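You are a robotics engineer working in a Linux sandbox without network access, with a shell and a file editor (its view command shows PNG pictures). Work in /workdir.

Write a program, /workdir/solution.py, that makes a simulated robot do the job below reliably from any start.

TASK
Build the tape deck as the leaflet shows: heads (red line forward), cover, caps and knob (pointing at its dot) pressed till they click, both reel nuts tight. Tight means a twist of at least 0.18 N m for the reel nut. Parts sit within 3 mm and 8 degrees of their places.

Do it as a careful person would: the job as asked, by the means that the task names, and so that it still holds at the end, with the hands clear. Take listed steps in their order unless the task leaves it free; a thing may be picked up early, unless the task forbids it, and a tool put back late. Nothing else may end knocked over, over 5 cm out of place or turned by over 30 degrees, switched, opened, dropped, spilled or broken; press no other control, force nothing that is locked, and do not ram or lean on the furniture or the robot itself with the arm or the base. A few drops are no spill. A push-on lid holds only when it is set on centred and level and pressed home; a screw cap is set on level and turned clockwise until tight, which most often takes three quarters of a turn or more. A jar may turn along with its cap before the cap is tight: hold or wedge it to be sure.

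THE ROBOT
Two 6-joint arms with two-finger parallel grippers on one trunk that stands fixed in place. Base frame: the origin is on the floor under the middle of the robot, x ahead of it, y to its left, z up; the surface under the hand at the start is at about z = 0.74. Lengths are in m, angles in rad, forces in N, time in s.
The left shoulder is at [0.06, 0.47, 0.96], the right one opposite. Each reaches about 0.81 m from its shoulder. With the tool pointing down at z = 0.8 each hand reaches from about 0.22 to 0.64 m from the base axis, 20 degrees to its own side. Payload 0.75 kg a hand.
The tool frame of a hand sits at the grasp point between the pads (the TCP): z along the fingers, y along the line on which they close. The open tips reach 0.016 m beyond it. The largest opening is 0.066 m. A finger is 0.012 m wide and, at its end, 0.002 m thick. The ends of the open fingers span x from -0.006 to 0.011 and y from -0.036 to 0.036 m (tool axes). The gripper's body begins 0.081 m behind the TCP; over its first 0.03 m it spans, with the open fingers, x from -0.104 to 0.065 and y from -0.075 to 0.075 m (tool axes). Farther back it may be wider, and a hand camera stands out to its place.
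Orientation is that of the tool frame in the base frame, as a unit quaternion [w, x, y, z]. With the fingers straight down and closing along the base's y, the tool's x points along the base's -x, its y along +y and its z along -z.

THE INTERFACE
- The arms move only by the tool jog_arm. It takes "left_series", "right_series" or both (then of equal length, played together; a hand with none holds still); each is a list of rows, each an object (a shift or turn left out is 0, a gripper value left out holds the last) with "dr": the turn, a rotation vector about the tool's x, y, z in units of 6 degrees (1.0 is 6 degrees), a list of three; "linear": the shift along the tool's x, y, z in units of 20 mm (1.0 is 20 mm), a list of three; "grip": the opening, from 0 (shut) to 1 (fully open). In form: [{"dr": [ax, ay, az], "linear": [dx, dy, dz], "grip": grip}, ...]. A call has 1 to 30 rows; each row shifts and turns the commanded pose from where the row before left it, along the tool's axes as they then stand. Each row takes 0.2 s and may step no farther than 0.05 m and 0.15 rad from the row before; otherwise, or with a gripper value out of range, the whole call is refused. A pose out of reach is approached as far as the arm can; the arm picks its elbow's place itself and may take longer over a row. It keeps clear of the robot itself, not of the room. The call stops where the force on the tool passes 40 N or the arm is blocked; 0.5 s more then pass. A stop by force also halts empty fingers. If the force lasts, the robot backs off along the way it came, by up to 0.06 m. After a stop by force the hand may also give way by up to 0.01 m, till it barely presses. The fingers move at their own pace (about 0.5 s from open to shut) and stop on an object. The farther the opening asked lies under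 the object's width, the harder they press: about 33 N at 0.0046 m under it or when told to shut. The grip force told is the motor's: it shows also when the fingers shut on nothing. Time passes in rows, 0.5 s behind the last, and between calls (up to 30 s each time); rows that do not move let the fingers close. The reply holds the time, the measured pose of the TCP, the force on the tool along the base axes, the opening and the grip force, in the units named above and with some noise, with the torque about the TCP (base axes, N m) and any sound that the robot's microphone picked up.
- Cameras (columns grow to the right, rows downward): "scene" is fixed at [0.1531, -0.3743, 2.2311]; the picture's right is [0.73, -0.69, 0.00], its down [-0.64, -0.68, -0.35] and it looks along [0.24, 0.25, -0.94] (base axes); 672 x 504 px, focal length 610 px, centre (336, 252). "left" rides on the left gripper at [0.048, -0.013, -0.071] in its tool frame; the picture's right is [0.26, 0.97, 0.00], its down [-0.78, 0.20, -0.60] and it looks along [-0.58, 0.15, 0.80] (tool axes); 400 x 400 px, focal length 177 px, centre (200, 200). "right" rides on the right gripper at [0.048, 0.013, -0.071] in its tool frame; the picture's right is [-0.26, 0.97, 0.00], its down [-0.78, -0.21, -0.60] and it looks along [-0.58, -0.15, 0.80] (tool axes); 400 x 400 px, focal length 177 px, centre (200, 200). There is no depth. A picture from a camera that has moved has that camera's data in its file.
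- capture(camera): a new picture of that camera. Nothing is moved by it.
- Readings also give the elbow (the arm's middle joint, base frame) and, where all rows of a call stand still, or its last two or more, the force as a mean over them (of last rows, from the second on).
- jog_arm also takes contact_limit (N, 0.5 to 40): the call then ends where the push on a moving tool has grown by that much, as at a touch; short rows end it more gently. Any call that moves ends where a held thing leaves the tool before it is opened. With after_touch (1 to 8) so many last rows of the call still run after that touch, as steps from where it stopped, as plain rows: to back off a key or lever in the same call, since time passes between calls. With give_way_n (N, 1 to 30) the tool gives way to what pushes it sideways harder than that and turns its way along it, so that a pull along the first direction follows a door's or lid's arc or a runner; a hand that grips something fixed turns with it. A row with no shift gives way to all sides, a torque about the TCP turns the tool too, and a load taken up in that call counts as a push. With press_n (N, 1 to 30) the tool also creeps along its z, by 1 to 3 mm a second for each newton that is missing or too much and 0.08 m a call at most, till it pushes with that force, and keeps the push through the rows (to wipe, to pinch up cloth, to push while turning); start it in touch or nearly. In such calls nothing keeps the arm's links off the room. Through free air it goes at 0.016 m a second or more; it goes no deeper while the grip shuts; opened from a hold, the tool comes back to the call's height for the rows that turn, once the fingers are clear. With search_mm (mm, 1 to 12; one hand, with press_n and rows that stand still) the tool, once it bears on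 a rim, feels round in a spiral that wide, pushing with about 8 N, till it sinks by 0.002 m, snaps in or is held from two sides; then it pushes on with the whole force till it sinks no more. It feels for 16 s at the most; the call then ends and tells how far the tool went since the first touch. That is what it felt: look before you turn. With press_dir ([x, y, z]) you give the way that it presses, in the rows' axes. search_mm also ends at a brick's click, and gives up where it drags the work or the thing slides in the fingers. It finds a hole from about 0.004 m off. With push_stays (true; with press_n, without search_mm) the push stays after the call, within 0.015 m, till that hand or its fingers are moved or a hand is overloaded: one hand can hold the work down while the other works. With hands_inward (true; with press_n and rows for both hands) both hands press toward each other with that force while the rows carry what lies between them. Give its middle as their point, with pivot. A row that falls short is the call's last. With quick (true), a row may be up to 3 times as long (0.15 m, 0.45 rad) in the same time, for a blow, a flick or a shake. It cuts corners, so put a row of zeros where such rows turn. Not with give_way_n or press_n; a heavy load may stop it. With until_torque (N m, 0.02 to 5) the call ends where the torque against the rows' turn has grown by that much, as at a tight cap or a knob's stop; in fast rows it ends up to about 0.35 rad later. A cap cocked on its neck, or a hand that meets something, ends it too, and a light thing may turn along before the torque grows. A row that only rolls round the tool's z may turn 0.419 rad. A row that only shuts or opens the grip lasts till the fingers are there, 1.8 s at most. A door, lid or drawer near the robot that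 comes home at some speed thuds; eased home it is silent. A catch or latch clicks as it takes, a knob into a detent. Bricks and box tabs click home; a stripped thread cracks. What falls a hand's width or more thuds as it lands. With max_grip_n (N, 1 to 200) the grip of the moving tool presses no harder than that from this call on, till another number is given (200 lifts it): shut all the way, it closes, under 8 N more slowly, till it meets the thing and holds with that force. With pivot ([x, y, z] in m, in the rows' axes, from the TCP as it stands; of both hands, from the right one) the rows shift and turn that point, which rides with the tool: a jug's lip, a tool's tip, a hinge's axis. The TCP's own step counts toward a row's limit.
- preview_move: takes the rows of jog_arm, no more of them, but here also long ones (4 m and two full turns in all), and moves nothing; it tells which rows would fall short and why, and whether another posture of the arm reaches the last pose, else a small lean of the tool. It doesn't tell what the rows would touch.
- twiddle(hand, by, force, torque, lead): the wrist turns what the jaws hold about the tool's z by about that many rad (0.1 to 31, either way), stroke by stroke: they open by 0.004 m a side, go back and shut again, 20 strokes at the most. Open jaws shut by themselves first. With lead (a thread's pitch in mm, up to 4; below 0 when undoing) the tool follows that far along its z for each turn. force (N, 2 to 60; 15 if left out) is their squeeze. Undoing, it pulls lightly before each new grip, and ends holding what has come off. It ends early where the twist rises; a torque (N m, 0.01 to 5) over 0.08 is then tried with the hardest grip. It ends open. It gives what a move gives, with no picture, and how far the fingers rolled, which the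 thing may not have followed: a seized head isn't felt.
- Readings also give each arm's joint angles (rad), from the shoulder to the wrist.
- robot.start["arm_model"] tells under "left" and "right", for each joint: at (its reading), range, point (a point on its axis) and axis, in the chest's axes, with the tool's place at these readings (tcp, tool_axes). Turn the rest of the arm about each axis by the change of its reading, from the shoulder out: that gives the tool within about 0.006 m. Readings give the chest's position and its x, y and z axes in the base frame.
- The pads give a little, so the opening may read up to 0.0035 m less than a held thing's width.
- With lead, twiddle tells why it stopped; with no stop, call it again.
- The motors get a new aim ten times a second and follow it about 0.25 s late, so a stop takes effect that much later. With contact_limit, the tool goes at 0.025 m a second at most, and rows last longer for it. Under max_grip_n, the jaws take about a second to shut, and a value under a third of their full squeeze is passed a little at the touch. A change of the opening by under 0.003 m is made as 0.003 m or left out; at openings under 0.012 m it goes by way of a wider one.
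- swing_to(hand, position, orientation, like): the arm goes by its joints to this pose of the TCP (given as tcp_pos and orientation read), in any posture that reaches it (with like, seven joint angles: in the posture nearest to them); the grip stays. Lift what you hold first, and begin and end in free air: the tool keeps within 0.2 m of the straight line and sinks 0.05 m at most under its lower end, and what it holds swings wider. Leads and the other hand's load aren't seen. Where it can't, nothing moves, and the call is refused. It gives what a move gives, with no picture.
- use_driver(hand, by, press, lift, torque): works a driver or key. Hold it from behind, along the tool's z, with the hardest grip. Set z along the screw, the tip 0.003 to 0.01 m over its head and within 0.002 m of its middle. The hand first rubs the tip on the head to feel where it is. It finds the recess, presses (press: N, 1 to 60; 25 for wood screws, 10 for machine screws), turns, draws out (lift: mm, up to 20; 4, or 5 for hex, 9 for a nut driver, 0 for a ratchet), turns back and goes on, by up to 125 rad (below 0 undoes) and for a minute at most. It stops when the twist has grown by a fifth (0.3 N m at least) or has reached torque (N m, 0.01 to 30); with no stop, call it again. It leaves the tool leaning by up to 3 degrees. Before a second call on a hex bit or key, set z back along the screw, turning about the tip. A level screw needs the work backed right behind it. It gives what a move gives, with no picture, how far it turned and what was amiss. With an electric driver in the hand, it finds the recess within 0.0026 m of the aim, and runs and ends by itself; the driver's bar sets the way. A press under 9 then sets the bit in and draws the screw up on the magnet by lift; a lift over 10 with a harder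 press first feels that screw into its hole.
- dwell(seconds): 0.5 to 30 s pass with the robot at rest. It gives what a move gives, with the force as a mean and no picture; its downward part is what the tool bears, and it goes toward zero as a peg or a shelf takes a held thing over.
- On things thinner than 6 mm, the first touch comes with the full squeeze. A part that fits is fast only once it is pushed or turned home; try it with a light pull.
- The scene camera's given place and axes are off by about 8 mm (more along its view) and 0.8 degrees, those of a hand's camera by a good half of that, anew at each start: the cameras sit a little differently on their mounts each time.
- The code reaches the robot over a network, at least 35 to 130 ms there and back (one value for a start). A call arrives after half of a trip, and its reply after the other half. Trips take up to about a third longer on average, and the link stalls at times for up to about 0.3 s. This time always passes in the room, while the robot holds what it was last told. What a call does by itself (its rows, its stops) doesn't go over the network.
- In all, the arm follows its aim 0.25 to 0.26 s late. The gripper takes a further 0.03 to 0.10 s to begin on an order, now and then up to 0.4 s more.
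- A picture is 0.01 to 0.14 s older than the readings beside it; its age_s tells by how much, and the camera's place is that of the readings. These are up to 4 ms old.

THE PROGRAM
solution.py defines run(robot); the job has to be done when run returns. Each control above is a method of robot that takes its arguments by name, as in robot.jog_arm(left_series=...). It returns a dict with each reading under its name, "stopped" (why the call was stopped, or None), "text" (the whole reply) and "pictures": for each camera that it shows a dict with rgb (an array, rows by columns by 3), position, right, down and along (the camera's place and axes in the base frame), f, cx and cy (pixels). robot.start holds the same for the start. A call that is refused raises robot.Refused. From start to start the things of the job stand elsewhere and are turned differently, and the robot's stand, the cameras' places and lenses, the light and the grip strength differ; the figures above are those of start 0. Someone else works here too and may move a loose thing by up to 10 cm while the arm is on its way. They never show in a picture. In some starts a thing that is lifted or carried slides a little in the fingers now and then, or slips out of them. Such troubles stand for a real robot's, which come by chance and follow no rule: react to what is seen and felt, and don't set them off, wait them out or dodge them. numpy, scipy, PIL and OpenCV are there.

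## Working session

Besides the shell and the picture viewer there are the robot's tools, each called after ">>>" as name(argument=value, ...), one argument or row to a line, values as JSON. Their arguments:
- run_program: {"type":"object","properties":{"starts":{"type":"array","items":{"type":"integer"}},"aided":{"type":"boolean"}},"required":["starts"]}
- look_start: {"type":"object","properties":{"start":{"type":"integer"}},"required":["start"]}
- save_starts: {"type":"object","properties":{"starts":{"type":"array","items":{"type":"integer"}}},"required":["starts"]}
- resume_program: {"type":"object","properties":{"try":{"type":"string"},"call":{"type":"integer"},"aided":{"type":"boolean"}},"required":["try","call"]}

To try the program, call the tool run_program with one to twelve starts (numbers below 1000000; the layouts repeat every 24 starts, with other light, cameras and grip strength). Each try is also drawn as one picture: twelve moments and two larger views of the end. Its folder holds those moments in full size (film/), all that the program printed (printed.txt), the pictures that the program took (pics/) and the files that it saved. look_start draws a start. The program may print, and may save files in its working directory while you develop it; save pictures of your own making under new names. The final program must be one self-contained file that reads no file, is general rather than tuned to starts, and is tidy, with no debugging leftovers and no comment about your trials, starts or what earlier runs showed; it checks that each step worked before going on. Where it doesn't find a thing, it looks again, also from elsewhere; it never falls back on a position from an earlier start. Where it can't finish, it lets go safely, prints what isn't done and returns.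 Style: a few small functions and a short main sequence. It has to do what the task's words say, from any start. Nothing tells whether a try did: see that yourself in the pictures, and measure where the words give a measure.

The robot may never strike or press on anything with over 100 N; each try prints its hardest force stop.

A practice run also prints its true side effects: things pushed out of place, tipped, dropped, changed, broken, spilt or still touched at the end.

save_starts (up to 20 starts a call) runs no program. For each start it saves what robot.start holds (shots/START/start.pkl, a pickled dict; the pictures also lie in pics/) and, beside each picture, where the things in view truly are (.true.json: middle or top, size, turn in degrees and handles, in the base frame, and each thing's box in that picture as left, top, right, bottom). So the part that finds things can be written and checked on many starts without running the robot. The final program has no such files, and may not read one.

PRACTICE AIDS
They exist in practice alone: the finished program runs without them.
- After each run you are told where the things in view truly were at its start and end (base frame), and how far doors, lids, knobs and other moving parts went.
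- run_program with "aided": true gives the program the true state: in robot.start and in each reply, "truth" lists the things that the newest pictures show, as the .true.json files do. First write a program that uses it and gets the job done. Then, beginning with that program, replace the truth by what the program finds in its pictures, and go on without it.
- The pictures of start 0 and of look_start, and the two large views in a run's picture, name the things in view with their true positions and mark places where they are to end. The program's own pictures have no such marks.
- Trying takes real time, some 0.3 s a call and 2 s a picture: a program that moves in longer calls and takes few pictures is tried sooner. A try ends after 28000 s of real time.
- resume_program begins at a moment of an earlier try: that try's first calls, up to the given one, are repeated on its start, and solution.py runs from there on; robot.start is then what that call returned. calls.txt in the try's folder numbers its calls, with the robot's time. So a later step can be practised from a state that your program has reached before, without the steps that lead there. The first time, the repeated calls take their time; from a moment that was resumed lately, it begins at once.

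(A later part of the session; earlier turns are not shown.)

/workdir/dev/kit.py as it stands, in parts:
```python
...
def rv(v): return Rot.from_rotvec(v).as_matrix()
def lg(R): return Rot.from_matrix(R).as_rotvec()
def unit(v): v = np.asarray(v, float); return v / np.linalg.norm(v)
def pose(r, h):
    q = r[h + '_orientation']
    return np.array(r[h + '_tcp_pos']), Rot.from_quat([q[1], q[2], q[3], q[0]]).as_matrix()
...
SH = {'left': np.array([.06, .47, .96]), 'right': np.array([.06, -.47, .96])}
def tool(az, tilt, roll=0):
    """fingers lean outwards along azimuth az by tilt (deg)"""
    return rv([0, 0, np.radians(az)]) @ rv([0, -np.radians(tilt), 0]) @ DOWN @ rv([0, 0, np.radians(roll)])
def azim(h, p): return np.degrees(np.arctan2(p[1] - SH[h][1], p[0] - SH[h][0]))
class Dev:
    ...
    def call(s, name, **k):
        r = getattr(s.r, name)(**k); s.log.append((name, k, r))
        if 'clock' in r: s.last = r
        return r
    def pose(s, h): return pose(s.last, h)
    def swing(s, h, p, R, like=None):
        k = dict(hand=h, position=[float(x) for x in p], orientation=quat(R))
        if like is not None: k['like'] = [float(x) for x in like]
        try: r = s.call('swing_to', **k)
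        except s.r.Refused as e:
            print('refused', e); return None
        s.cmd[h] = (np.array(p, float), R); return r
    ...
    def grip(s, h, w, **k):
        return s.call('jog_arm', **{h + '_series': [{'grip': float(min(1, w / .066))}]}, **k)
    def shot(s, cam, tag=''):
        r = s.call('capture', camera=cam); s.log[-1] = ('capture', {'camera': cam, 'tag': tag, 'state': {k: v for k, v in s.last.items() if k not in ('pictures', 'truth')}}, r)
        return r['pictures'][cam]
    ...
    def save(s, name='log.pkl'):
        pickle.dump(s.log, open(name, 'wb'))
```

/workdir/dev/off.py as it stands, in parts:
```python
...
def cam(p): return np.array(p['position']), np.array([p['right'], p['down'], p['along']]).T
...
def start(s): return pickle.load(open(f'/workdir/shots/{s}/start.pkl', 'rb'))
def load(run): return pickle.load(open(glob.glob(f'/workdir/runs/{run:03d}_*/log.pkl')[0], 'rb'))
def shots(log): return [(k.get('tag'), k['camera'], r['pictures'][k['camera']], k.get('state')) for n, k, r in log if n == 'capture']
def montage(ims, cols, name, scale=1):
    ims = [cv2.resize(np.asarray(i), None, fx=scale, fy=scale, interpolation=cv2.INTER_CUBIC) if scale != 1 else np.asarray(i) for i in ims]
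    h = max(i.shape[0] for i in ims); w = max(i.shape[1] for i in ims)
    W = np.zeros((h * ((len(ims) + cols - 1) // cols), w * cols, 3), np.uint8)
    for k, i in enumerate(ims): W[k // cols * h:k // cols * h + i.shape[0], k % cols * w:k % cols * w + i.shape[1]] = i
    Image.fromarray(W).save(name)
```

View /tmp/a.png

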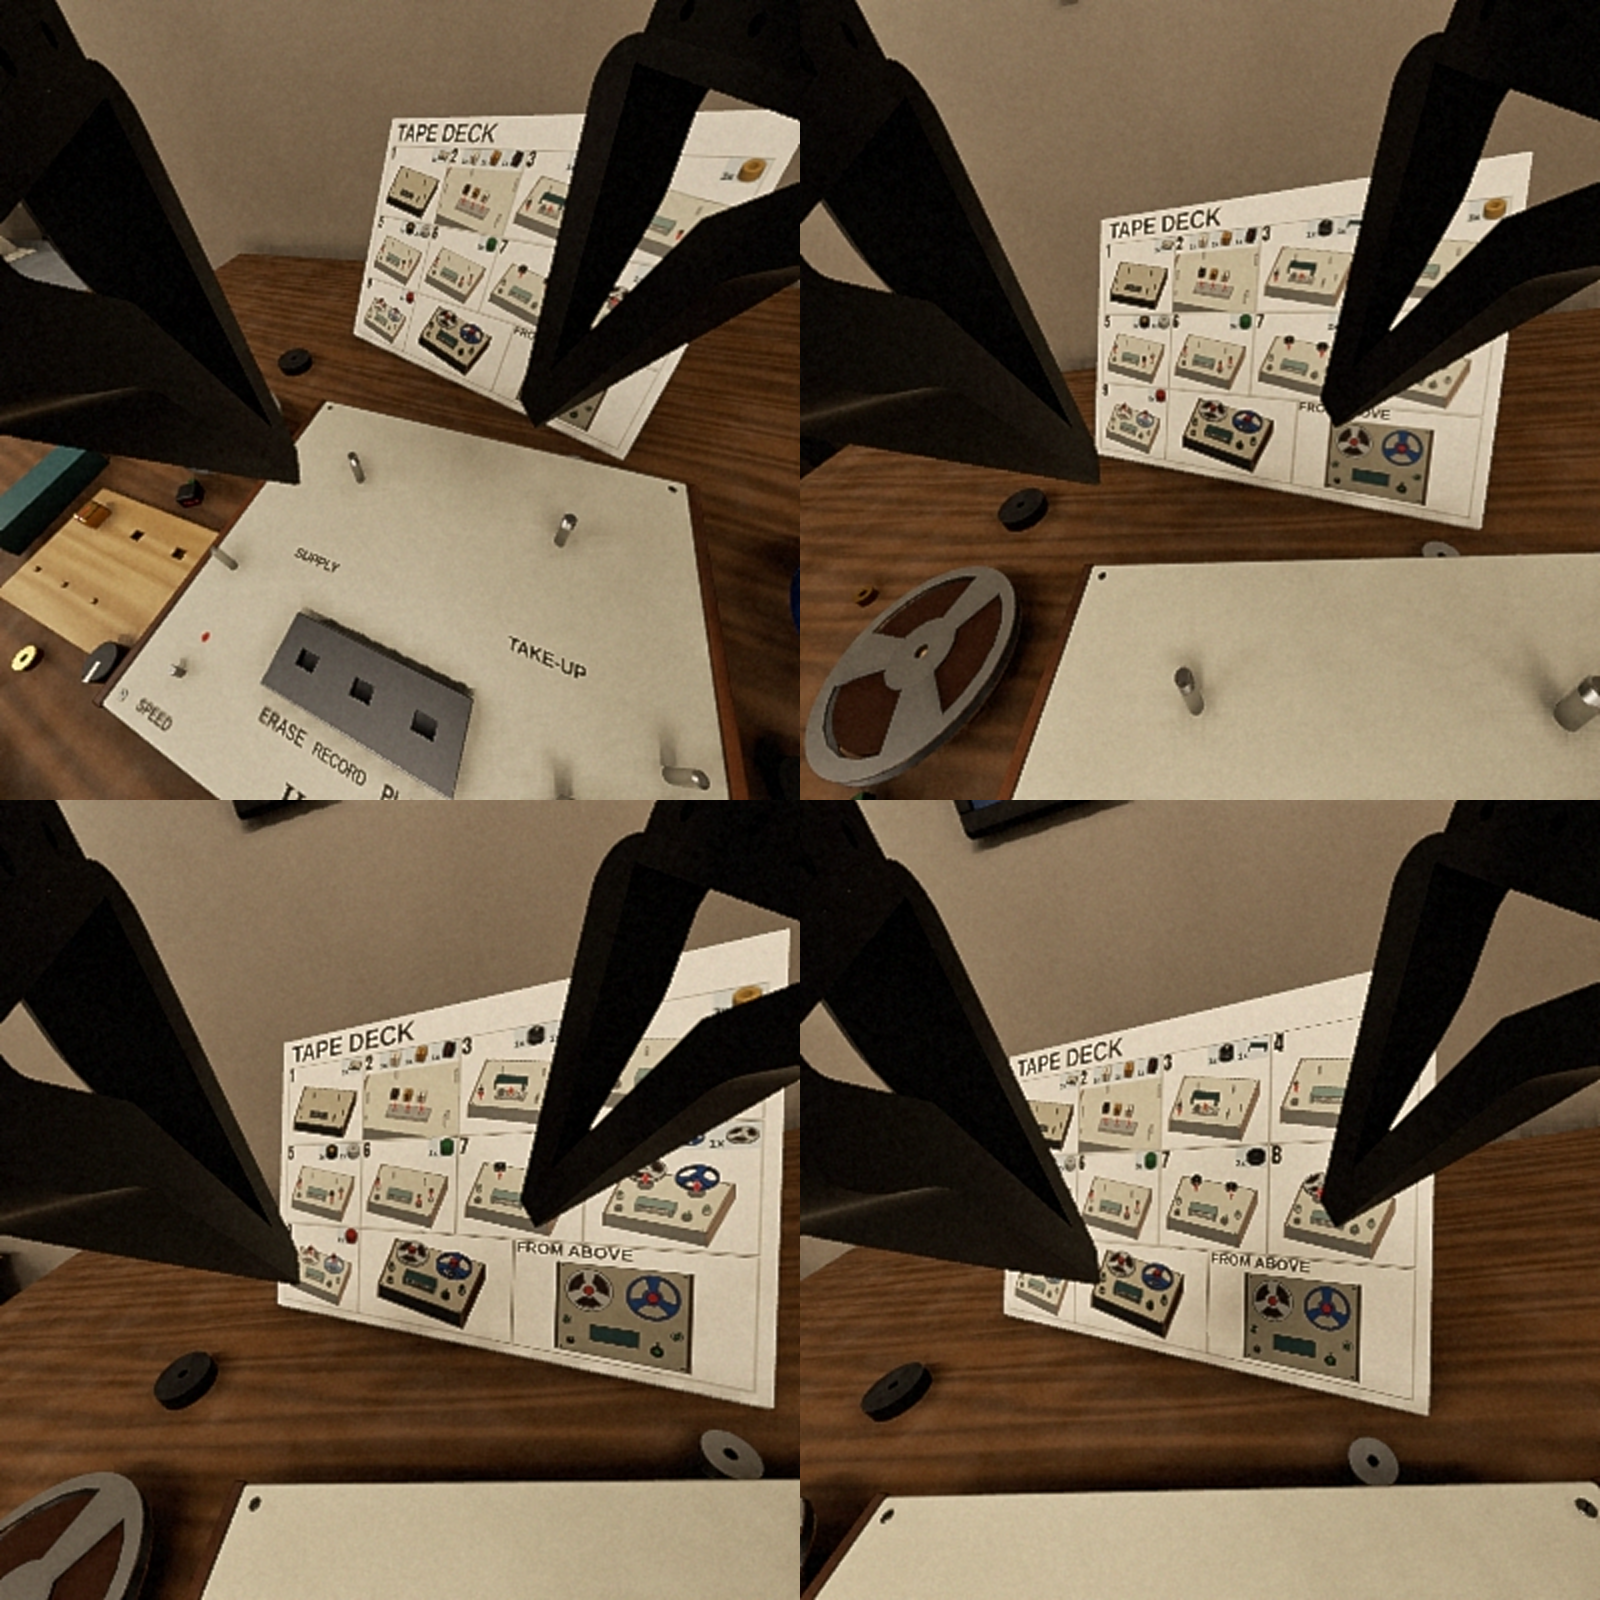

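View /tmp/b.png

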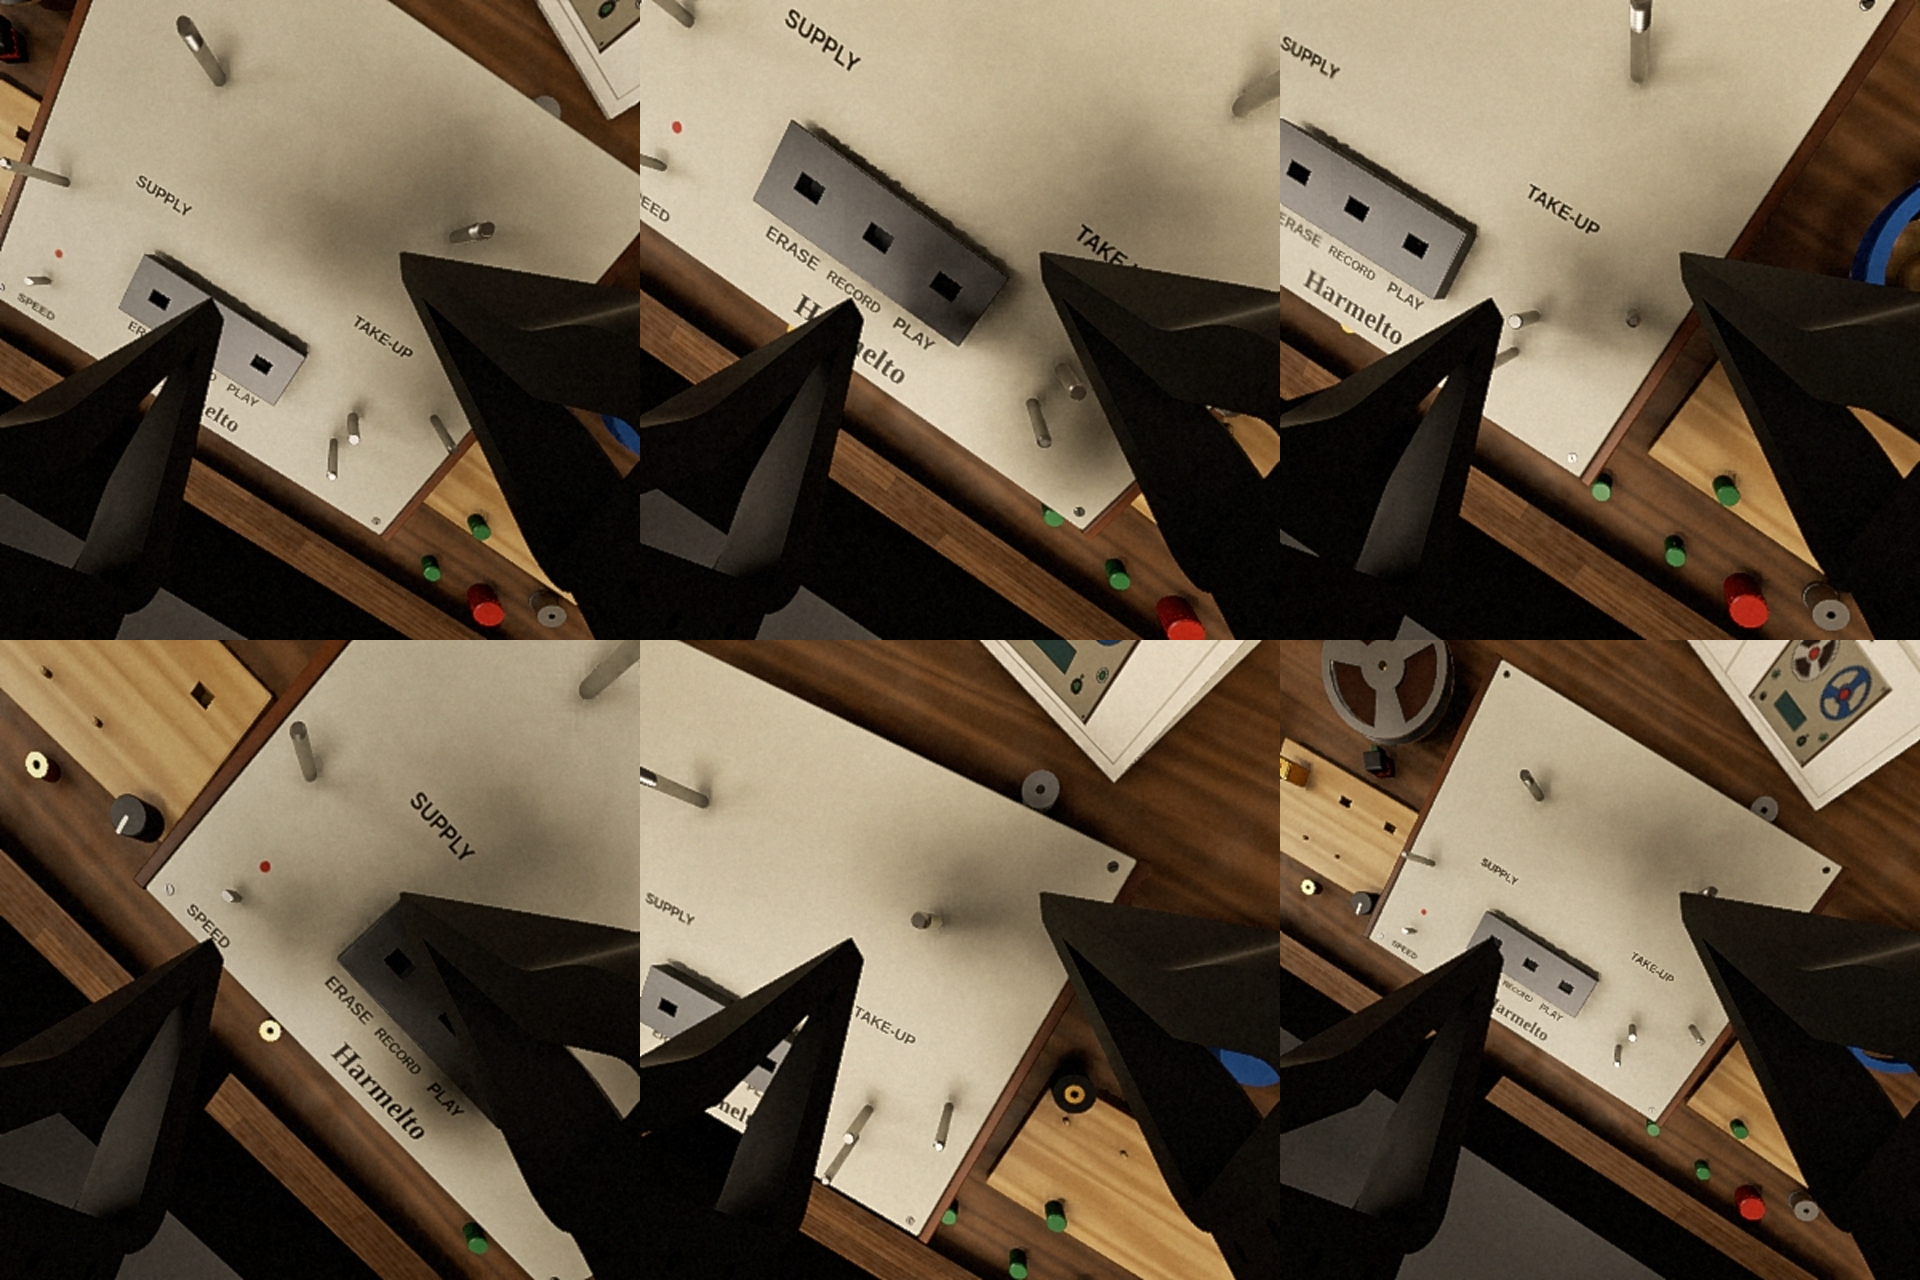

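```bash
cd /workdir && cat >> dev/kit.py <<'EOF'
JI = [0, 1, 3, 4, 5, 6]
class Kin:
    def __init__(s, start, h):
        m = start['arm_model'][h]; s.h = h
        s.at = np.array(m['at'])[JI]; s.rng = np.array(m['range'])[JI]
        s.pt = np.array(m['point'])[JI] + start['chest position']
        s.ax = np.array([unit(m['axis'][j]) for j in JI])
        s.tcp = np.array(m['tcp']) + start['chest position']
        s.R0 = Rot.from_matrix(np.array(m['tool_axes']).T).as_matrix()
    def fk(s, q, jac=False):
        R = np.eye(3); t = np.zeros(3); A = []; P = []
        for i in range(6):
            A.append(R @ s.ax[i]); P.append(R @ s.pt[i] + t)
            Ri = rv(s.ax[i] * (q[i] - s.at[i])); t = t + R @ (s.pt[i] - Ri @ s.pt[i]); R = R @ Ri
        p = R @ s.tcp + t
        if jac: return p, R @ s.R0, np.vstack([np.cross(A, p - np.array(P)).T, np.array(A).T]), np.array(P)
        return p, R @ s.R0
    def ik(s, p, R, q):
        q = np.array(q, float)
        for _ in range(100):
            p0, R0, J, _P = s.fk(q, True); e = np.r_[p - p0, lg(R @ R0.T)]
            if np.abs(e).max() < 1e-7: break
            dq = np.linalg.solve(J.T @ J + 1e-6 * np.eye(6), J.T @ e); q += dq * min(1, .3 / np.abs(dq).max())
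        return q
    def joints(s, r):
        h = s.h; q0 = np.array(r[h + '_joint angles'])[JI]; p, R = pose(r, h); q = q0.copy()
        for _ in range(2):
            p0, R0, J, P = s.fk(q, True)
            Je = np.zeros((3, 6)); Je[:, :2] = np.cross(J[3:, :2].T, P[2] - P[:2]).T
            A = np.vstack([J[:3] / 1e-4, J[3:] / 8e-4, np.eye(6) / 8e-4, Je / 1e-4])
            b = np.r_[(p - p0) / 1e-4, lg(R @ R0.T) / 8e-4, (q0 - q) / 8e-4, (r[h + '_elbow'] - P[2]) / 1e-4]
            q = q + np.linalg.lstsq(A, b, rcond=None)[0]
        return q
EOF
python3 -c "
exec(open('dev/off.py').read())
L=load(5); K=Kin(L[0][2],'right')
for n,k,r in L:
  if n=='swing_to' and k['hand']=='right':
    q=np.array(r['right_joint angles'])[JI]; p,R=K.fk(q); pm,Rm=pose(r,'right')
    q2=K.joints(r); p2,R2,J,P=K.fk(q2,True)
    qc=K.ik(np.array(k['position']),Rot.from_quat(np.roll(k['orientation'],-1)).as_matrix(),q2)
    print((p-pm)*1e3,lg(R@Rm.T)*1e3,(q2-q)*1e3,(p2-pm)*1e3,(P[2]-r['right_elbow'])*1e3,'sag',(q2-qc)*1e3)
for h in SH:
  K=Kin(L[0][2],h); p,R,J,P=K.fk(np.zeros(6),True); print(h,p,R,P,J[3:].T,K.rng,sep='\n')
for tag,c,pic,st in shots(L)[:-1]:
  p,R=pose(st,c); C,Rc=cam(pic); print(R.T@(C-p), (R.T@Rc).T.ravel(), pic['age_s'])
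"
```

```text
[-0.4053  0.2839  0.4498] [0.9958 0.81   0.4023] [-0.9453  0.583   0.3853 -0.3197 -0.5626 -0.3287] [ 0.0121 -0.0535  0.0499] [-0.1927  0.1522 -0.1203] sag [ 4.9538  5.373  22.2707 -0.7473 -0.7771  7.4488]
[-0.3279  0.1638 -0.535 ] [-1.1415  0.8796  2.1416] [-0.6777 -0.7324 -0.2341  0.121  -0.3391  0.7237] [-0.0083 -0.0532  0.0105] [0.0613 0.1712 0.0584] sag [-3.9775 10.2146 17.8374  2.5347  9.8877 -7.0419]
[-0.2588  0.2385 -0.4992] [-0.3465 -0.1962 -0.3895] [-0.8953 -0.4561 -0.5214  0.8034  0.1254 -0.7133] [ 0.0561 -0.0621 -0.0455] [-0.1937  0.2239  0.0561] sag [-1.1189  4.9569 31.8028  1.9774 -1.8287  6.6001]
[-0.3462  0.8539  0.5309] [-1.1821 -1.25    0.0056] [-1.262   0.525   0.5178  0.0499  0.0317 -0.1412] [-0.0309  0.1584  0.0132] [ 0.0877 -0.2371 -0.0134] sag [ 3.7887 35.6596  1.4227 -3.4938  3.2518  5.3547]
[-0.2863  0.7695  0.1364] [0.5864 1.4384 0.2193] [-1.0794 -1.0741  1.7907 -0.9562 -0.6251 -0.2956] [-0.0366  0.0189  0.1378] [ 0.1817  0.1866 -0.061 ] sag [ 0.8192 35.0731 -4.8089 -4.8936  3.2571  5.846 ]
[-0.1534  0.3236 -0.1334] [-0.3895 -1.2599  0.5733] [-0.7961  0.0833 -0.3236  0.5226 -0.5919 -0.069 ] [ 0.0868  0.0616 -0.121 ] [-0.4625 -0.194  -0.5023] sag [  1.2698  27.3241   1.6513 -35.3819  -0.7512  -5.0412]
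[0.1461 0.3061 0.5095] [-0.4042 -1.1178 -1.3742] [-0.2352  0.7817  0.5987  0.1749  0.248  -0.5018] [ 0.0541  0.0555 -0.0221] [-0.1342  0.1363  0.2428] sag [-3.0016 27.5005 -4.0246  0.5258 -8.4561 -0.1351]
[-0.2347 -0.0972  0.3705] [ 0.1388 -0.9135  0.3451] [-0.2438  1.5408 -0.7681  0.2206 -0.2129  0.0475] [-0.027  -0.0479  0.0111] [-0.0539  0.1526  0.3901] sag [ 6.4828 20.9183  3.3366  0.1003 -1.4081 -4.238 ]
[ 0.0853 -0.3336 -0.0992] [-0.6913 -0.0659 -2.2576] [ 0.2295  0.9226 -1.2513  0.2887  0.124  -0.9118] [ 0.128   0.0498 -0.1494] [-0.3847 -0.0011  0.2189] sag [ -4.2462   9.773   14.9731 -23.0982  -2.1475  10.7089]
[-0.0258 -0.3104 -0.2676] [-1.8861  0.4484 -0.9342] [ 0.1428 -0.3767 -0.2182  0.8363 -0.3493 -0.4081] [ 0.0349 -0.0971  0.0318] [-0.2176  0.3453 -0.0856] sag [  4.0672  28.7215  -2.2576   9.0324   6.1036 -13.1162]
[-0.3612  0.2789  0.2471] [-0.6427 -0.9995  1.4087] [-0.8315  0.2457  0.238   0.1966  0.2935  0.4847] [-0.1043 -0.0079  0.0597] [0.2891 0.0019 0.2742] sag [ -4.1983  28.3116  12.5705 -34.1853  -8.4534  14.2103]
left
[0.1192 0.4703 1.7599]
[[ 1.      0.0009 -0.0009]
 [-0.0009  1.     -0.    ]
 [ 0.0009  0.      1.    ]]
[[0.0598 0.4702 0.9122]
 [0.0598 0.4702 0.9602]
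 [0.1193 0.4702 1.2602]
 [0.1193 0.4702 1.4602]
 [0.1193 0.4702 1.5602]
 [0.1192 0.4703 1.6649]]
[[ 0.      0.     -1.    ]
 [ 0.      1.      0.    ]
 [ 0.      1.      0.    ]
 [ 0.0001 -0.     -1.    ]
 [ 0.0001  1.     -0.    ]
 [ 0.      0.     -1.    ]]
[[-3.0543  3.0543]
 [-1.8151  1.2217]
 [ 0.0349  3.1067]
 [-3.0543  3.0543]
 [-1.8326  2.1991]
 [-3.0543  3.0543]]
right
[ 0.1193 -0.4698  1.76  ]
[[ 1.     -0.0007 -0.0009]
 [ 0.0007  1.      0.    ]
 [ 0.0009 -0.      1.    ]]
[[ 0.0598 -0.4698  0.9121]
 [ 0.0598 -0.4698  0.9602]
 [ 0.1193 -0.4698  1.2602]
 [ 0.1192 -0.4698  1.4602]
 [ 0.1193 -0.4698  1.5602]
 [ 0.1193 -0.4699  1.665 ]]
[[ 0.      0.      1.    ]
 [ 0.0001  1.      0.    ]
 [ 0.0001  1.      0.    ]
 [-0.0001 -0.0001  1.    ]
 [ 0.0002  1.      0.    ]
 [-0.0001  0.      1.    ]]
[[-3.0543  3.0543]
 [-1.8151  1.2217]
 [ 0.0349  3.1067]
 [-3.0543  3.0543]
 [-1.8326  2.1991]
 [-3.0543  3.0543]]
[ 0.049   0.012  -0.0713] [-0.254   0.9671 -0.0016 -0.7765 -0.2048 -0.5959 -0.5766 -0.1501  0.8031] 0.122
[ 0.0484  0.0118 -0.0715] [-0.2547  0.9671 -0.0005 -0.7751 -0.2044 -0.598  -0.5784 -0.1518  0.8014] 0.107
[ 0.0486  0.0119 -0.0714] [-0.2562  0.9666 -0.0005 -0.7754 -0.2058 -0.597  -0.5771 -0.1526  0.8022] 0.123
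[ 0.0488  0.0124 -0.0713] [-0.2561  0.9667  0.0009 -0.7764 -0.2051 -0.5959 -0.5758 -0.1534  0.8031] 0.121
[ 0.0496  0.0125 -0.0713] [-0.2557  0.9667  0.0004 -0.7782 -0.2055 -0.5935 -0.5735 -0.1521  0.8048] 0.106
[ 0.0472  0.0128 -0.0716] [-0.2551  0.967   0.0001 -0.7763 -0.2047 -0.5963 -0.5765 -0.1521  0.8028] 0.107
[ 0.0468  0.0127 -0.0718] [-0.2569  0.9664 -0.0008 -0.7746 -0.2064 -0.598  -0.578  -0.153   0.8015] 0.109
[ 0.0469  0.0128 -0.0719] [-0.2536  0.9673 -0.0004 -0.7762 -0.2038 -0.5967 -0.5773 -0.151   0.8025] 0.117
[ 0.0468  0.0124 -0.0721] [-0.2553  0.9669 -0.0007 -0.776  -0.2053 -0.5965 -0.5769 -0.1517  0.8026] 0.095
[ 0.0469  0.0129 -0.0715] [-0.2553  0.9668 -0.0013 -0.7751 -0.2055 -0.5975 -0.578  -0.1516  0.8018] 0.093
[ 0.047   0.0129 -0.0718] [-0.2551  0.9669  0.0001 -0.7759 -0.2045 -0.5968 -0.577  -0.1523  0.8024] 0.115
```

```bash
cd /workdir && cat dev/kit.py > solution.py && cat >> solution.py <<'EOF'
def run(robot):
    d = Dev(robot); out = []
    try:
        d.swing('left', [.3, .45, 1.05], tool(0, 0))
        h = 'right'; K = Kin(robot.start, h)
        d.swing(h, [.48, -.15, .95], tool(35, 30, 160))
        q0 = K.ik(*d.cmd[h], K.joints(d.last))
        def go(tag, dqs):
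            rows = []
            for dq in dqs: rows += d.rows(h, *K.fk(q0 + dq), n=1)
            r = d.call('jog_arm', right_series=rows)
            out.append((tag, np.ones(6) * dqs[-1], K.joints(r) - q0, r['clock'], r['right_force']))
        x = 0
        for n, s in [(20, .002), (40, -.002), (20, .002)]:
            for i in range(n):
                x += s; go('step', [x])
        for i in range(3):
            r = d.call('dwell', seconds=3); out.append(('dwell', np.zeros(6), K.joints(r) - q0, r['clock'], r['right_force']))
        for rep in range(2):
          for sg in (1, -1):
            for n in (1, 3, 8):
                go('off', [sg * .06]); go('ramp%d' % n, list(np.linspace(sg * .06, 0, n + 1)[1:]))
        for rep in range(4):
            go('dither', [.04 * (-1) ** (i + rep) * (1 - i / 20) for i in range(21)])
        for rep in range(4):
            go('dither2', [.04 * (-1) ** (i // 2 + rep) * (1 - (i // 2) / 14) for i in range(29)])
    finally:
        d.save(); pickle.dump(out, open('out.pkl', 'wb'))
EOF
```

```text
(no output)
```

>>> run_program(
  starts=[3],
)

```text
start 3: the program crashed; ended at 76 s after 86 calls; force stops 0; side effects: none; picture: runs/006_start3/film.png
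truly, at the start (base frame, m): reel table middle [0.673, 0.21, 0.748], turned 75.0 degrees; full reel middle [0.515, 0.185, 0.782], turned -115.0 degrees; reel table middle [0.617, -0.497, 0.748], turned 166.0 degrees; empty reel middle [0.501, -0.393, 0.782], turned -50.0 degrees; roller spacer middle [0.249, -0.044, 0.745], turned 59.0 degrees; guide roller middle [0.598, -0.195, 0.747], turned -178.0 degrees; roller spacer middle [0.577, 0.33, 0.745], turned 148.0 degrees; guide roller middle [0.265, -0.489, 0.747], turned -5.0 degrees; roller spacer middle [0.267, 0.21, 0.745], turned -16.0 degrees; pinch roller middle [0.411, -0.324, 0.759], turned -116.0 degrees; reel nut middle [0.233, -0.438, 0.749], turned -175.0 degrees; roller cap middle [0.246, -0.295, 0.746], turned 178.0 degrees; roller cap middle [0.306, -0.368, 0.758], turned -115.0 degrees; roller cap middle [0.234, -0.373, 0.746], turned 1.0 degrees; erase head middle [0.439, 0.191, 0.75], turned 33.0 degrees; record head middle [0.378, 0.266, 0.758], turned -88.0 degrees
truly, at the end (base frame, m): reel table middle [0.673, 0.21, 0.748], turned 75.0 degrees; full reel middle [0.515, 0.185, 0.782], turned -115.0 degrees; reel table middle [0.617, -0.497, 0.748], turned 166.0 degrees; empty reel middle [0.501, -0.393, 0.782], turned -50.0 degrees; roller spacer middle [0.249, -0.044, 0.745], turned 59.0 degrees; guide roller middle [0.598, -0.195, 0.747], turned -178.0 degrees; roller spacer middle [0.577, 0.33, 0.745], turned 148.0 degrees; guide roller middle [0.265, -0.489, 0.747], turned -5.0 degrees; roller spacer middle [0.267, 0.21, 0.745], turned -16.0 degrees; pinch roller middle [0.411, -0.324, 0.759], turned -116.0 degrees; reel nut middle [0.233, -0.438, 0.749], turned -175.0 degrees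; reel nut middle [0.345, -0.559, 0.749], turned -151.0 degrees; roller cap middle [0.246, -0.295, 0.746], turned 178.0 degrees; roller cap middle [0.306, -0.368, 0.758], turned -115.0 degrees; roller cap middle [0.234, -0.373, 0.746], turned 1.0 degrees; erase head middle [0.439, 0.191, 0.75], turned 33.0 degrees
Traceback (most recent call last):
  File "solution.py", line 113, in run
    go('off', [sg * .06]); go('ramp%d' % n, list(np.linspace(sg * .06, 0, n + 1)[1:]))
    ~~^^^^^^^^^^^^^^^^^^^
  File "solution.py", line 102, in go
    r = d.call('jog_arm', right_series=rows)
  File "solution.py", line 23, in call
    r = getattr(s.r, name)(**k); s.log.append((name, k, r))
Refused: row 1 steps farther than a row can; nothing moved
```

```bash
cd /workdir && python3 -c "
exec(open('dev/off.py').read())
o=pickle.load(open(glob.glob('runs/006*/out.pkl')[0],'rb'))
np.set_printoptions(precision=1)
for t,c,q,tt,F in o[80:]: print(t,c[0]*1e3,(q-c)*1e3,tt,F)
import matplotlib; matplotlib.use('Agg'); import matplotlib.pyplot as P
f,a=P.subplots(2,3,figsize=(15,8))
for j in range(6): a.flat[j].plot([x[1][j]*1e3 for x in o[:80]],[x[2][j]*1e3 for x in o[:80]],'.-'); a.flat[j].grid()
P.savefig('/tmp/a.png')
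"
```

```text
dwell 0.0 [-4.2  6.8  6.3 -4.   1.8  3.3] 69.2 [-0.6, 0.0, 0.6]
dwell 0.0 [-3.6  7.2  7.2 -5.8  2.6  3.2] 72.8 [-1.1, -1.3, 0.8]
dwell 0.0 [-2.9  7.9  8.4 -4.9  1.3  3.5] 76.4 [-0.7, -0.1, -0.1]Traceback (most recent call last):
  File "<string>", line 6, in <module>
    import matplotlib; matplotlib.use('Agg'); import matplotlib.pyplot as P
    ^^^^^^^^^^^^^^^^^
ModuleNotFoundError: No module named 'matplotlib'
```

```bash
cd /workdir && python3 -c "
exec(open('dev/off.py').read())
o=pickle.load(open(glob.glob('runs/006*/out.pkl')[0],'rb'))
np.set_printoptions(precision=1)
for t,c,q,tt,F in o[:80]: print('%5.0f'%(c[0]*1e3),(q)*1e3,F)
"; python3 -c "import cv2,scipy,numpy,sys;print(cv2.__version__,scipy.__version__,numpy.__version__,sys.version)"; pip list 2>/dev/null | head -30; which gcc cc g++
```

```text
    2 [ 6.  29.3  6.9  0.4  1.6 -1.4] [2.7, 2.5, -0.4]
    4 [ 5.5 29.1  7.3  1.1  8.2  0.1] [2.4, 1.6, -0.1]
    6 [ 5.3 28.8 12.   1.3  4.6  4. ] [1.8, 0.8, 0.0]
    8 [ 5.3 28.8 12.1  5.1  5.3  4.1] [0.4, 0.1, -1.0]
   10 [ 5.7 29.2 12.1 15.5  9.6  4. ] [1.1, 1.5, 0.6]
   12 [ 6.5 28.7 21.   7.6  7.7 10.8] [1.8, 1.0, -0.3]
   14 [ 6.8 29.1 20.8 14.3 11.4 11.6] [0.9, 0.6, 0.0]
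   16 [11.6 28.  22.5 11.3 16.1 21.2] [0.6, 0.2, 0.6]
   18 [12.6 28.1 23.7 12.4 19.8 22.3] [0.3, 0.2, 0.2]
   20 [14.1 29.2 23.2 14.  23.1 21.5] [-0.6, 0.6, 0.6]
   22 [16.  34.4 23.6 15.9 30.1 23.8] [-1.0, 0.0, 1.1]
   24 [18.3 34.7 24.7 17.2 27.6 27. ] [0.5, -0.8, 0.6]
   26 [19.9 38.5 26.2 20.6 34.1 29.7] [-0.6, -0.8, 0.4]
   28 [24.1 39.4 28.8 20.9 28.7 33.2] [1.1, 0.7, 0.0]
   30 [25.4 40.  31.2 22.9 33.6 34.9] [-0.1, -0.6, 0.8]
   32 [28.  39.8 39.  23.3 28.2 37. ] [1.2, -0.1, -0.1]
   34 [29.6 41.5 40.1 25.6 33.9 38. ] [-0.2, -0.3, -0.6]
   36 [29.5 45.5 39.5 30.9 38.9 37.9] [0.1, -0.4, 0.1]
   38 [32.6 45.1 46.3 30.7 34.1 41.9] [0.4, 0.9, 1.2]
   40 [34.5 48.  47.1 34.6 39.  44. ] [-0.2, -0.6, 0.4]
   38 [35.9 49.  47.1 41.5 35.4 37.6] [-0.7, 0.3, 0.9]
   36 [35.6 48.9 46.9 38.6 39.1 35.2] [-2.0, -1.7, 0.7]
   34 [35.8 48.8 46.8 38.2 33.9 35.3] [-0.8, -0.1, -0.2]
   32 [35.4 48.9 46.8 35.4 25.2 35.6] [0.2, 0.6, 0.0]
   30 [35.4 49.  46.5 33.5 28.6 35.3] [-0.8, -0.2, -1.0]
   28 [33.9 48.3 45.  32.2 28.5 32.5] [-0.7, -1.0, -1.2]
   26 [32.6 47.8 38.9 29.3 33.6 30.9] [-1.1, -0.2, -1.3]
   24 [32.2 48.2 38.  19.6 29.7 30.3] [-1.3, 0.0, -1.1]
   22 [31.  48.  35.7 13.7 25.1 30.1] [1.4, 1.1, -0.8]
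   20 [27.6 48.8 30.5 15.  28.9 25.5] [-0.7, 0.0, -1.5]
   18 [25.4 48.  31.2 13.7 26.6 22.6] [0.4, 0.5, -1.7]
   16 [21.2 48.  30.2 16.4 19.6 22.3] [-0.1, 0.2, -0.8]
   14 [18.5 46.5 29.2 17.4 17.5 15.8] [-0.3, 0.3, -1.9]
   12 [18.1 41.6 30.1 10.9 10.2 15.9] [0.3, 1.2, -1.3]
   10 [15.2 42.8 21.  10.8 19.6 13.4] [-0.4, -0.4, -0.7]
    8 [13.5 38.9 21.2  6.3 10.8  8.7] [-0.8, 1.1, -0.9]
    6 [11.8 36.9 20.5  1.6  8.6  8.7] [-0.2, 0.2, -1.6]
    4 [ 8.8 35.4 18.3  2.3 13.1  9.3] [0.7, -0.6, -1.8]
    2 [ 9.4 32.7 17.3 -3.6  6.7  6.8] [1.3, 0.3, -1.3]
    0 [ 6.6 31.4 14.3 -3.4 10.   5.1] [-0.9, 0.3, -2.2]
   -2 [ 2.5 27.2 13.1  1.7 -0.4 -3.4] [0.9, 0.8, -0.6]
   -4 [ 0.4 24.6 13.6  3.7  0.5 -7.1] [0.5, 0.8, -1.3]
   -6 [-0.9 19.9 13.   2.6 -6.2 -8.6] [0.9, 0.3, -1.3]
   -8 [ -2.8  20.1   7.8   2.6  -0.9 -11.8] [-0.6, 0.2, -1.2]
  -10 [-3.5 16.6  6.3 -9.2 -8.4 -8.2] [0.1, 1.1, -1.3]
  -12 [ -8.9  15.3   5.8  -7.   -7.7 -16.8] [0.6, 1.1, -1.9]
  -14 [ -8.8  14.9   3.4 -11.6  -4.6 -14. ] [0.1, 0.7, -2.0]
  -16 [ -9.3  13.2  -0.7 -13.9  -7.1 -14.2] [0.5, 0.5, -0.7]
  -18 [-11.1  11.8  -2.7 -22.4 -11.2 -14.1] [0.3, 0.0, -0.7]
  -20 [-14.7  10.9  -8.  -19.6  -7.8 -19.4] [-0.1, -0.3, -1.2]
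  -22 [-15.4   7.7  -8.1 -29.6 -13.7 -16.3] [0.6, -0.5, -0.9]
  -24 [-20.7   5.8 -10.7 -15.9 -15.5 -30.4] [1.7, -0.1, -1.0]
  -26 [-21.5   2.8 -11.6 -25.8 -21.6 -25.8] [0.9, 0.4, -0.6]
  -28 [-21.7   2.5 -12.1 -26.3 -22.  -27.4] [0.2, 0.5, -0.1]
  -30 [-23.8  -2.6 -15.8 -34.4 -23.5 -26.7] [0.6, 1.6, -0.5]
  -32 [-24.1  -2.6 -19.2 -36.7 -21.8 -26.8] [0.5, -0.4, -1.6]
  -34 [-27.8  -4.4 -21.8 -36.1 -28.3 -30.4] [0.5, 1.1, -0.4]
  -36 [-32.3  -4.7 -21.9 -26.6 -28.2 -42.3] [0.1, 0.3, -0.3]
  -38 [-32.1  -5.4 -23.4 -36.6 -32.4 -37.2] [0.2, 0.1, -1.7]
  -40 [-34.1 -10.3 -23.2 -37.  -38.  -40.4] [0.9, 0.2, -0.7]
  -38 [-34.2 -10.3 -23.9 -37.2 -38.3 -40.4] [0.7, 0.6, -0.7]
  -36 [-34.6 -10.6 -24.  -34.7 -34.6 -36.3] [-0.5, 0.9, -1.3]
  -34 [-35.1 -11.5 -23.1 -33.8 -35.  -36.9] [1.3, -0.7, -1.2]
  -32 [-35.  -11.5 -23.5 -34.9 -33.  -35.7] [2.5, 1.3, 0.9]
  -30 [-34.7 -11.5 -23.6 -33.1 -29.  -35.5] [1.2, 0.3, 0.3]
  -28 [-33.  -10.6 -24.2 -34.5 -28.8 -31.4] [1.3, 1.1, 0.2]
  -26 [-32.3 -10.6 -23.2 -27.6 -24.8 -31.2] [1.2, 0.4, 1.6]
  -24 [-28.7 -11.7 -21.2 -30.2 -20.7 -23.3] [1.4, -0.7, 0.6]
  -22 [-27.  -11.9 -15.3 -24.4 -21.1 -19.2] [0.0, -0.3, 0.1]
  -20 [-25.7 -11.3 -15.5 -22.9 -17.  -17.7] [-0.6, -0.2, 0.1]
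  -18 [-24.1 -10.8 -15.1 -21.1 -13.4 -15.6] [0.0, -0.5, 0.0]
  -16 [-23.4 -11.2 -11.6 -19.4 -14.4 -15.6] [0.4, 0.6, 0.4]
  -14 [-22.8  -7.1  -6.5  -8.2 -11.4 -16.9] [-1.0, -0.5, 0.0]
  -12 [-21.   -5.2  -6.3  -4.8 -11.5 -18.7] [1.1, 0.6, 0.2]
  -10 [-14.   -6.   -3.  -13.6  -7.6 -12.2] [0.7, 0.3, 0.2]
   -8 [-12.5  -5.6  -0.8 -15.2  -7.6  -4.8] [1.0, 0.2, 1.2]
   -6 [-11.3  -1.   -1.7 -13.9  -2.4  -3.2] [1.3, 0.0, 0.7]
   -4 [-10.5   1.8   0.5 -11.8  -0.8  -2.5] [0.0, -0.5, 1.0]
   -2 [-7.1  5.4  2.5 -4.5  3.8 -1.9] [-0.3, -0.1, 0.0]
    0 [-5.1  6.4  5.2 -3.4  1.3 -2.5] [1.2, 1.4, 1.1]
4.12.0 1.16.1 2.3.5 3.13.15 (main, Aug  5 2026, 12:25:43) [GCC 15.3.0]which: no gcc in (/usr/local/sbin:/usr/local/bin:/usr/sbin:/usr/bin:/sbin:/bin)
which: no cc in (/usr/local/sbin:/usr/local/bin:/usr/sbin:/usr/bin:/sbin:/bin)
which: no g++ in (/usr/local/sbin:/usr/local/bin:/usr/sbin:/usr/bin:/sbin:/bin)
```

```bash
cd /workdir && cat dev/kit.py > solution.py && cat >> solution.py <<'EOF'
def run(robot):
    d = Dev(robot); rng = np.random.default_rng(0)
    def view(h, tag, p, t, roll, daz=0):
        R = tool(azim(h, p) + daz, t, roll)
        if d.swing(h, p, R):
            d.call('dwell', seconds=.5); d.shot(h, tag)
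    try:
        d.swing('left', [.3, .5, 1.05], tool(0, 0))
        h = 'right'
        for i, (p, t, roll, daz) in enumerate([([.42, -.12, 1.04], 30, 165, 0), ([.38, -.1, 1.0], 30, 165, -20), ([.45, -.2, .95], 35, 165, 20), ([.34, -.2, .9], 25, 165, 0),
                 ([.32, -.1, .88], 30, 165, 10), ([.29, 0, .88], 35, 165, 0), ([.36, .0, .88], 35, 165, -20), ([.44, -.05, .9], 35, 165, 0), ([.45, -.2, .9], 30, 165, 0), ([.30, -.24, .89], 30, 165, 20),
                 ([.30, -.24, .9], 10, 0, 0), ([.32, -.12, .9], 15, 0, -30), ([.32, -.03, .88], 20, 0, 0), ([.4, -.2, .92], 5, 0, 40), ([.38, -.15, 1.0], 0, 0, -40), ([.36, -.12, .95], 0, 80, 0), ([.42, -.2, .95], 0, -80, 0),
                 ([.29, -.2, .86], 35, 0, 0), ([.46, -.16, .87], 30, 0, 0)]):
            view(h, 'R%d' % i, p, t, roll, daz)
        for i, (p, t, roll, daz) in enumerate([([.39, -.33, .85], 25, 165, 0), ([.28, -.37, .82], 20, 165, 0), ([.24, -.45, .82], 10, 165, 0), ([.47, -.41, .85], 30, 165, 0), ([.43, -.41, .83], 30, 0, 0), ([.58, -.5, .82], 30, 165, 0), ([.36, -.5, .93], 10, 165, 0)]):
            view(h, 'r%d' % i, p, t, roll, daz)
        d.swing('right', [.3, -.5, 1.05], tool(0, 0))
        h = 'left'
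        for i, (p, t, roll, daz) in enumerate([([.42, -.08, 1.04], 35, -165, 0), ([.32, -.05, .9], 30, -165, 0), ([.3, .03, .87], 30, -165, 0), ([.44, 0, .9], 35, -165, 0), ([.3, .03, .86], 25, 0, 0), ([.36, -.05, .95], 10, 0, 20)]):
            view(h, 'L%d' % i, p, t, roll, daz)
        for i, (p, t, roll, daz) in enumerate([([.4, .25, .95], 25, -165, 0), ([.41, .2, .83], 25, -165, 0), ([.41, .21, .83], 25, 0, 0), ([.49, .275, .80], 25, -165, 0), ([.49, .275, .80], 25, 0, 0), ([.36, .27, .82], 20, 0, 0), ([.36, .27, .82], 20, -165, 0),
                 ([.28, .13, .82], 20, -165, 0), ([.28, .13, .82], 20, 0, 0), ([.30, .39, .84], 20, 0, 0), ([.32, .38, .86], 20, -165, 0), ([.44, .27, .82], 35, 0, 0), ([.48, .2, .86], 30, -165, 0)]):
            view(h, 'l%d' % i, p, t, roll, daz)
        for w in (.05, .03, .016, 0):
            d.swing(h, [.36, -.05, .9], tool(-60, 30, -165)); d.grip(h, w); d.call('dwell', seconds=.5); d.shot(h, 'w%g' % w)
    finally:
        d.save()
EOF
```

```text
(no output)
```

>>> run_program(
  starts=[3],
)

```text
start 3: the program ran to its end; ended at 157 s after 149 calls; force stops 0; side effects: none; picture: runs/007_start3/film.png
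truly, at the start (base frame, m): reel table middle [0.673, 0.21, 0.748], turned 75.0 degrees; full reel middle [0.515, 0.185, 0.782], turned -115.0 degrees; reel table middle [0.617, -0.497, 0.748], turned 166.0 degrees; empty reel middle [0.501, -0.393, 0.782], turned -50.0 degrees; roller spacer middle [0.249, -0.044, 0.745], turned 59.0 degrees; guide roller middle [0.598, -0.195, 0.747], turned -178.0 degrees; roller spacer middle [0.577, 0.33, 0.745], turned 148.0 degrees; guide roller middle [0.265, -0.489, 0.747], turned -5.0 degrees; roller spacer middle [0.267, 0.21, 0.745], turned -16.0 degrees; pinch roller middle [0.411, -0.324, 0.759], turned -116.0 degrees; reel nut middle [0.233, -0.438, 0.749], turned -175.0 degrees; roller cap middle [0.246, -0.295, 0.746], turned 178.0 degrees; roller cap middle [0.306, -0.368, 0.758], turned -115.0 degrees; roller cap middle [0.234, -0.373, 0.746], turned 1.0 degrees; erase head middle [0.439, 0.191, 0.75], turned 33.0 degrees; record head middle [0.378, 0.266, 0.758], turned -88.0 degrees
truly, at the end (base frame, m): reel table middle [0.673, 0.21, 0.748], turned 75.0 degrees; full reel middle [0.517, 0.194, 0.782], turned -101.0 degrees; reel table middle [0.617, -0.497, 0.748], turned 166.0 degrees; empty reel middle [0.501, -0.393, 0.782], turned -50.0 degrees; roller spacer middle [0.249, -0.044, 0.745], turned 59.0 degrees; guide roller middle [0.598, -0.195, 0.747], turned -178.0 degrees; roller spacer middle [0.577, 0.33, 0.745], turned 148.0 degrees; guide roller middle [0.265, -0.489, 0.747], turned -5.0 degrees; roller spacer middle [0.267, 0.21, 0.745], turned -16.0 degrees; pinch roller middle [0.411, -0.324, 0.759], turned -116.0 degrees; reel nut middle [0.233, -0.438, 0.749], turned -175.0 degrees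; reel nut middle [0.345, -0.559, 0.749], turned -151.0 degrees; roller cap middle [0.246, -0.295, 0.746], turned 178.0 degrees; roller cap middle [0.306, -0.368, 0.758], turned -115.0 degrees; roller cap middle [0.234, -0.373, 0.746], turned 1.0 degrees; erase head middle [0.439, 0.191, 0.75], turned 33.0 degrees
refused it found no way there; nothing moved
refused it found no way there; nothing moved
```

```bash
cd /workdir && python3 -c "
exec(open('dev/off.py').read())
S=shots(load(7)); print([s[0] for s in S])
montage([s[2]['rgb'] for s in S if s[0][0] in 'l'][1:],4,'/tmp/a.png',1.25)
"
```

```text
['R0', 'R1', 'R2', 'R3', 'R4', 'R5', 'R6', 'R7', 'R8', 'R9', 'R10', 'R11', 'R12', 'R13', 'R14', 'R15', 'R16', 'R17', 'R18', 'r0', 'r3', 'r4', 'r5', 'r6', 'L0', 'L1', 'L2', 'L3', 'L4', 'L5', 'l0', 'l1', 'l2', 'l3', 'l4', 'l5', 'l6', 'l7', 'l8', 'l9', 'l10', 'l11', 'l12', 'w0.05', 'w0.03', 'w0.016', 'w0']
```

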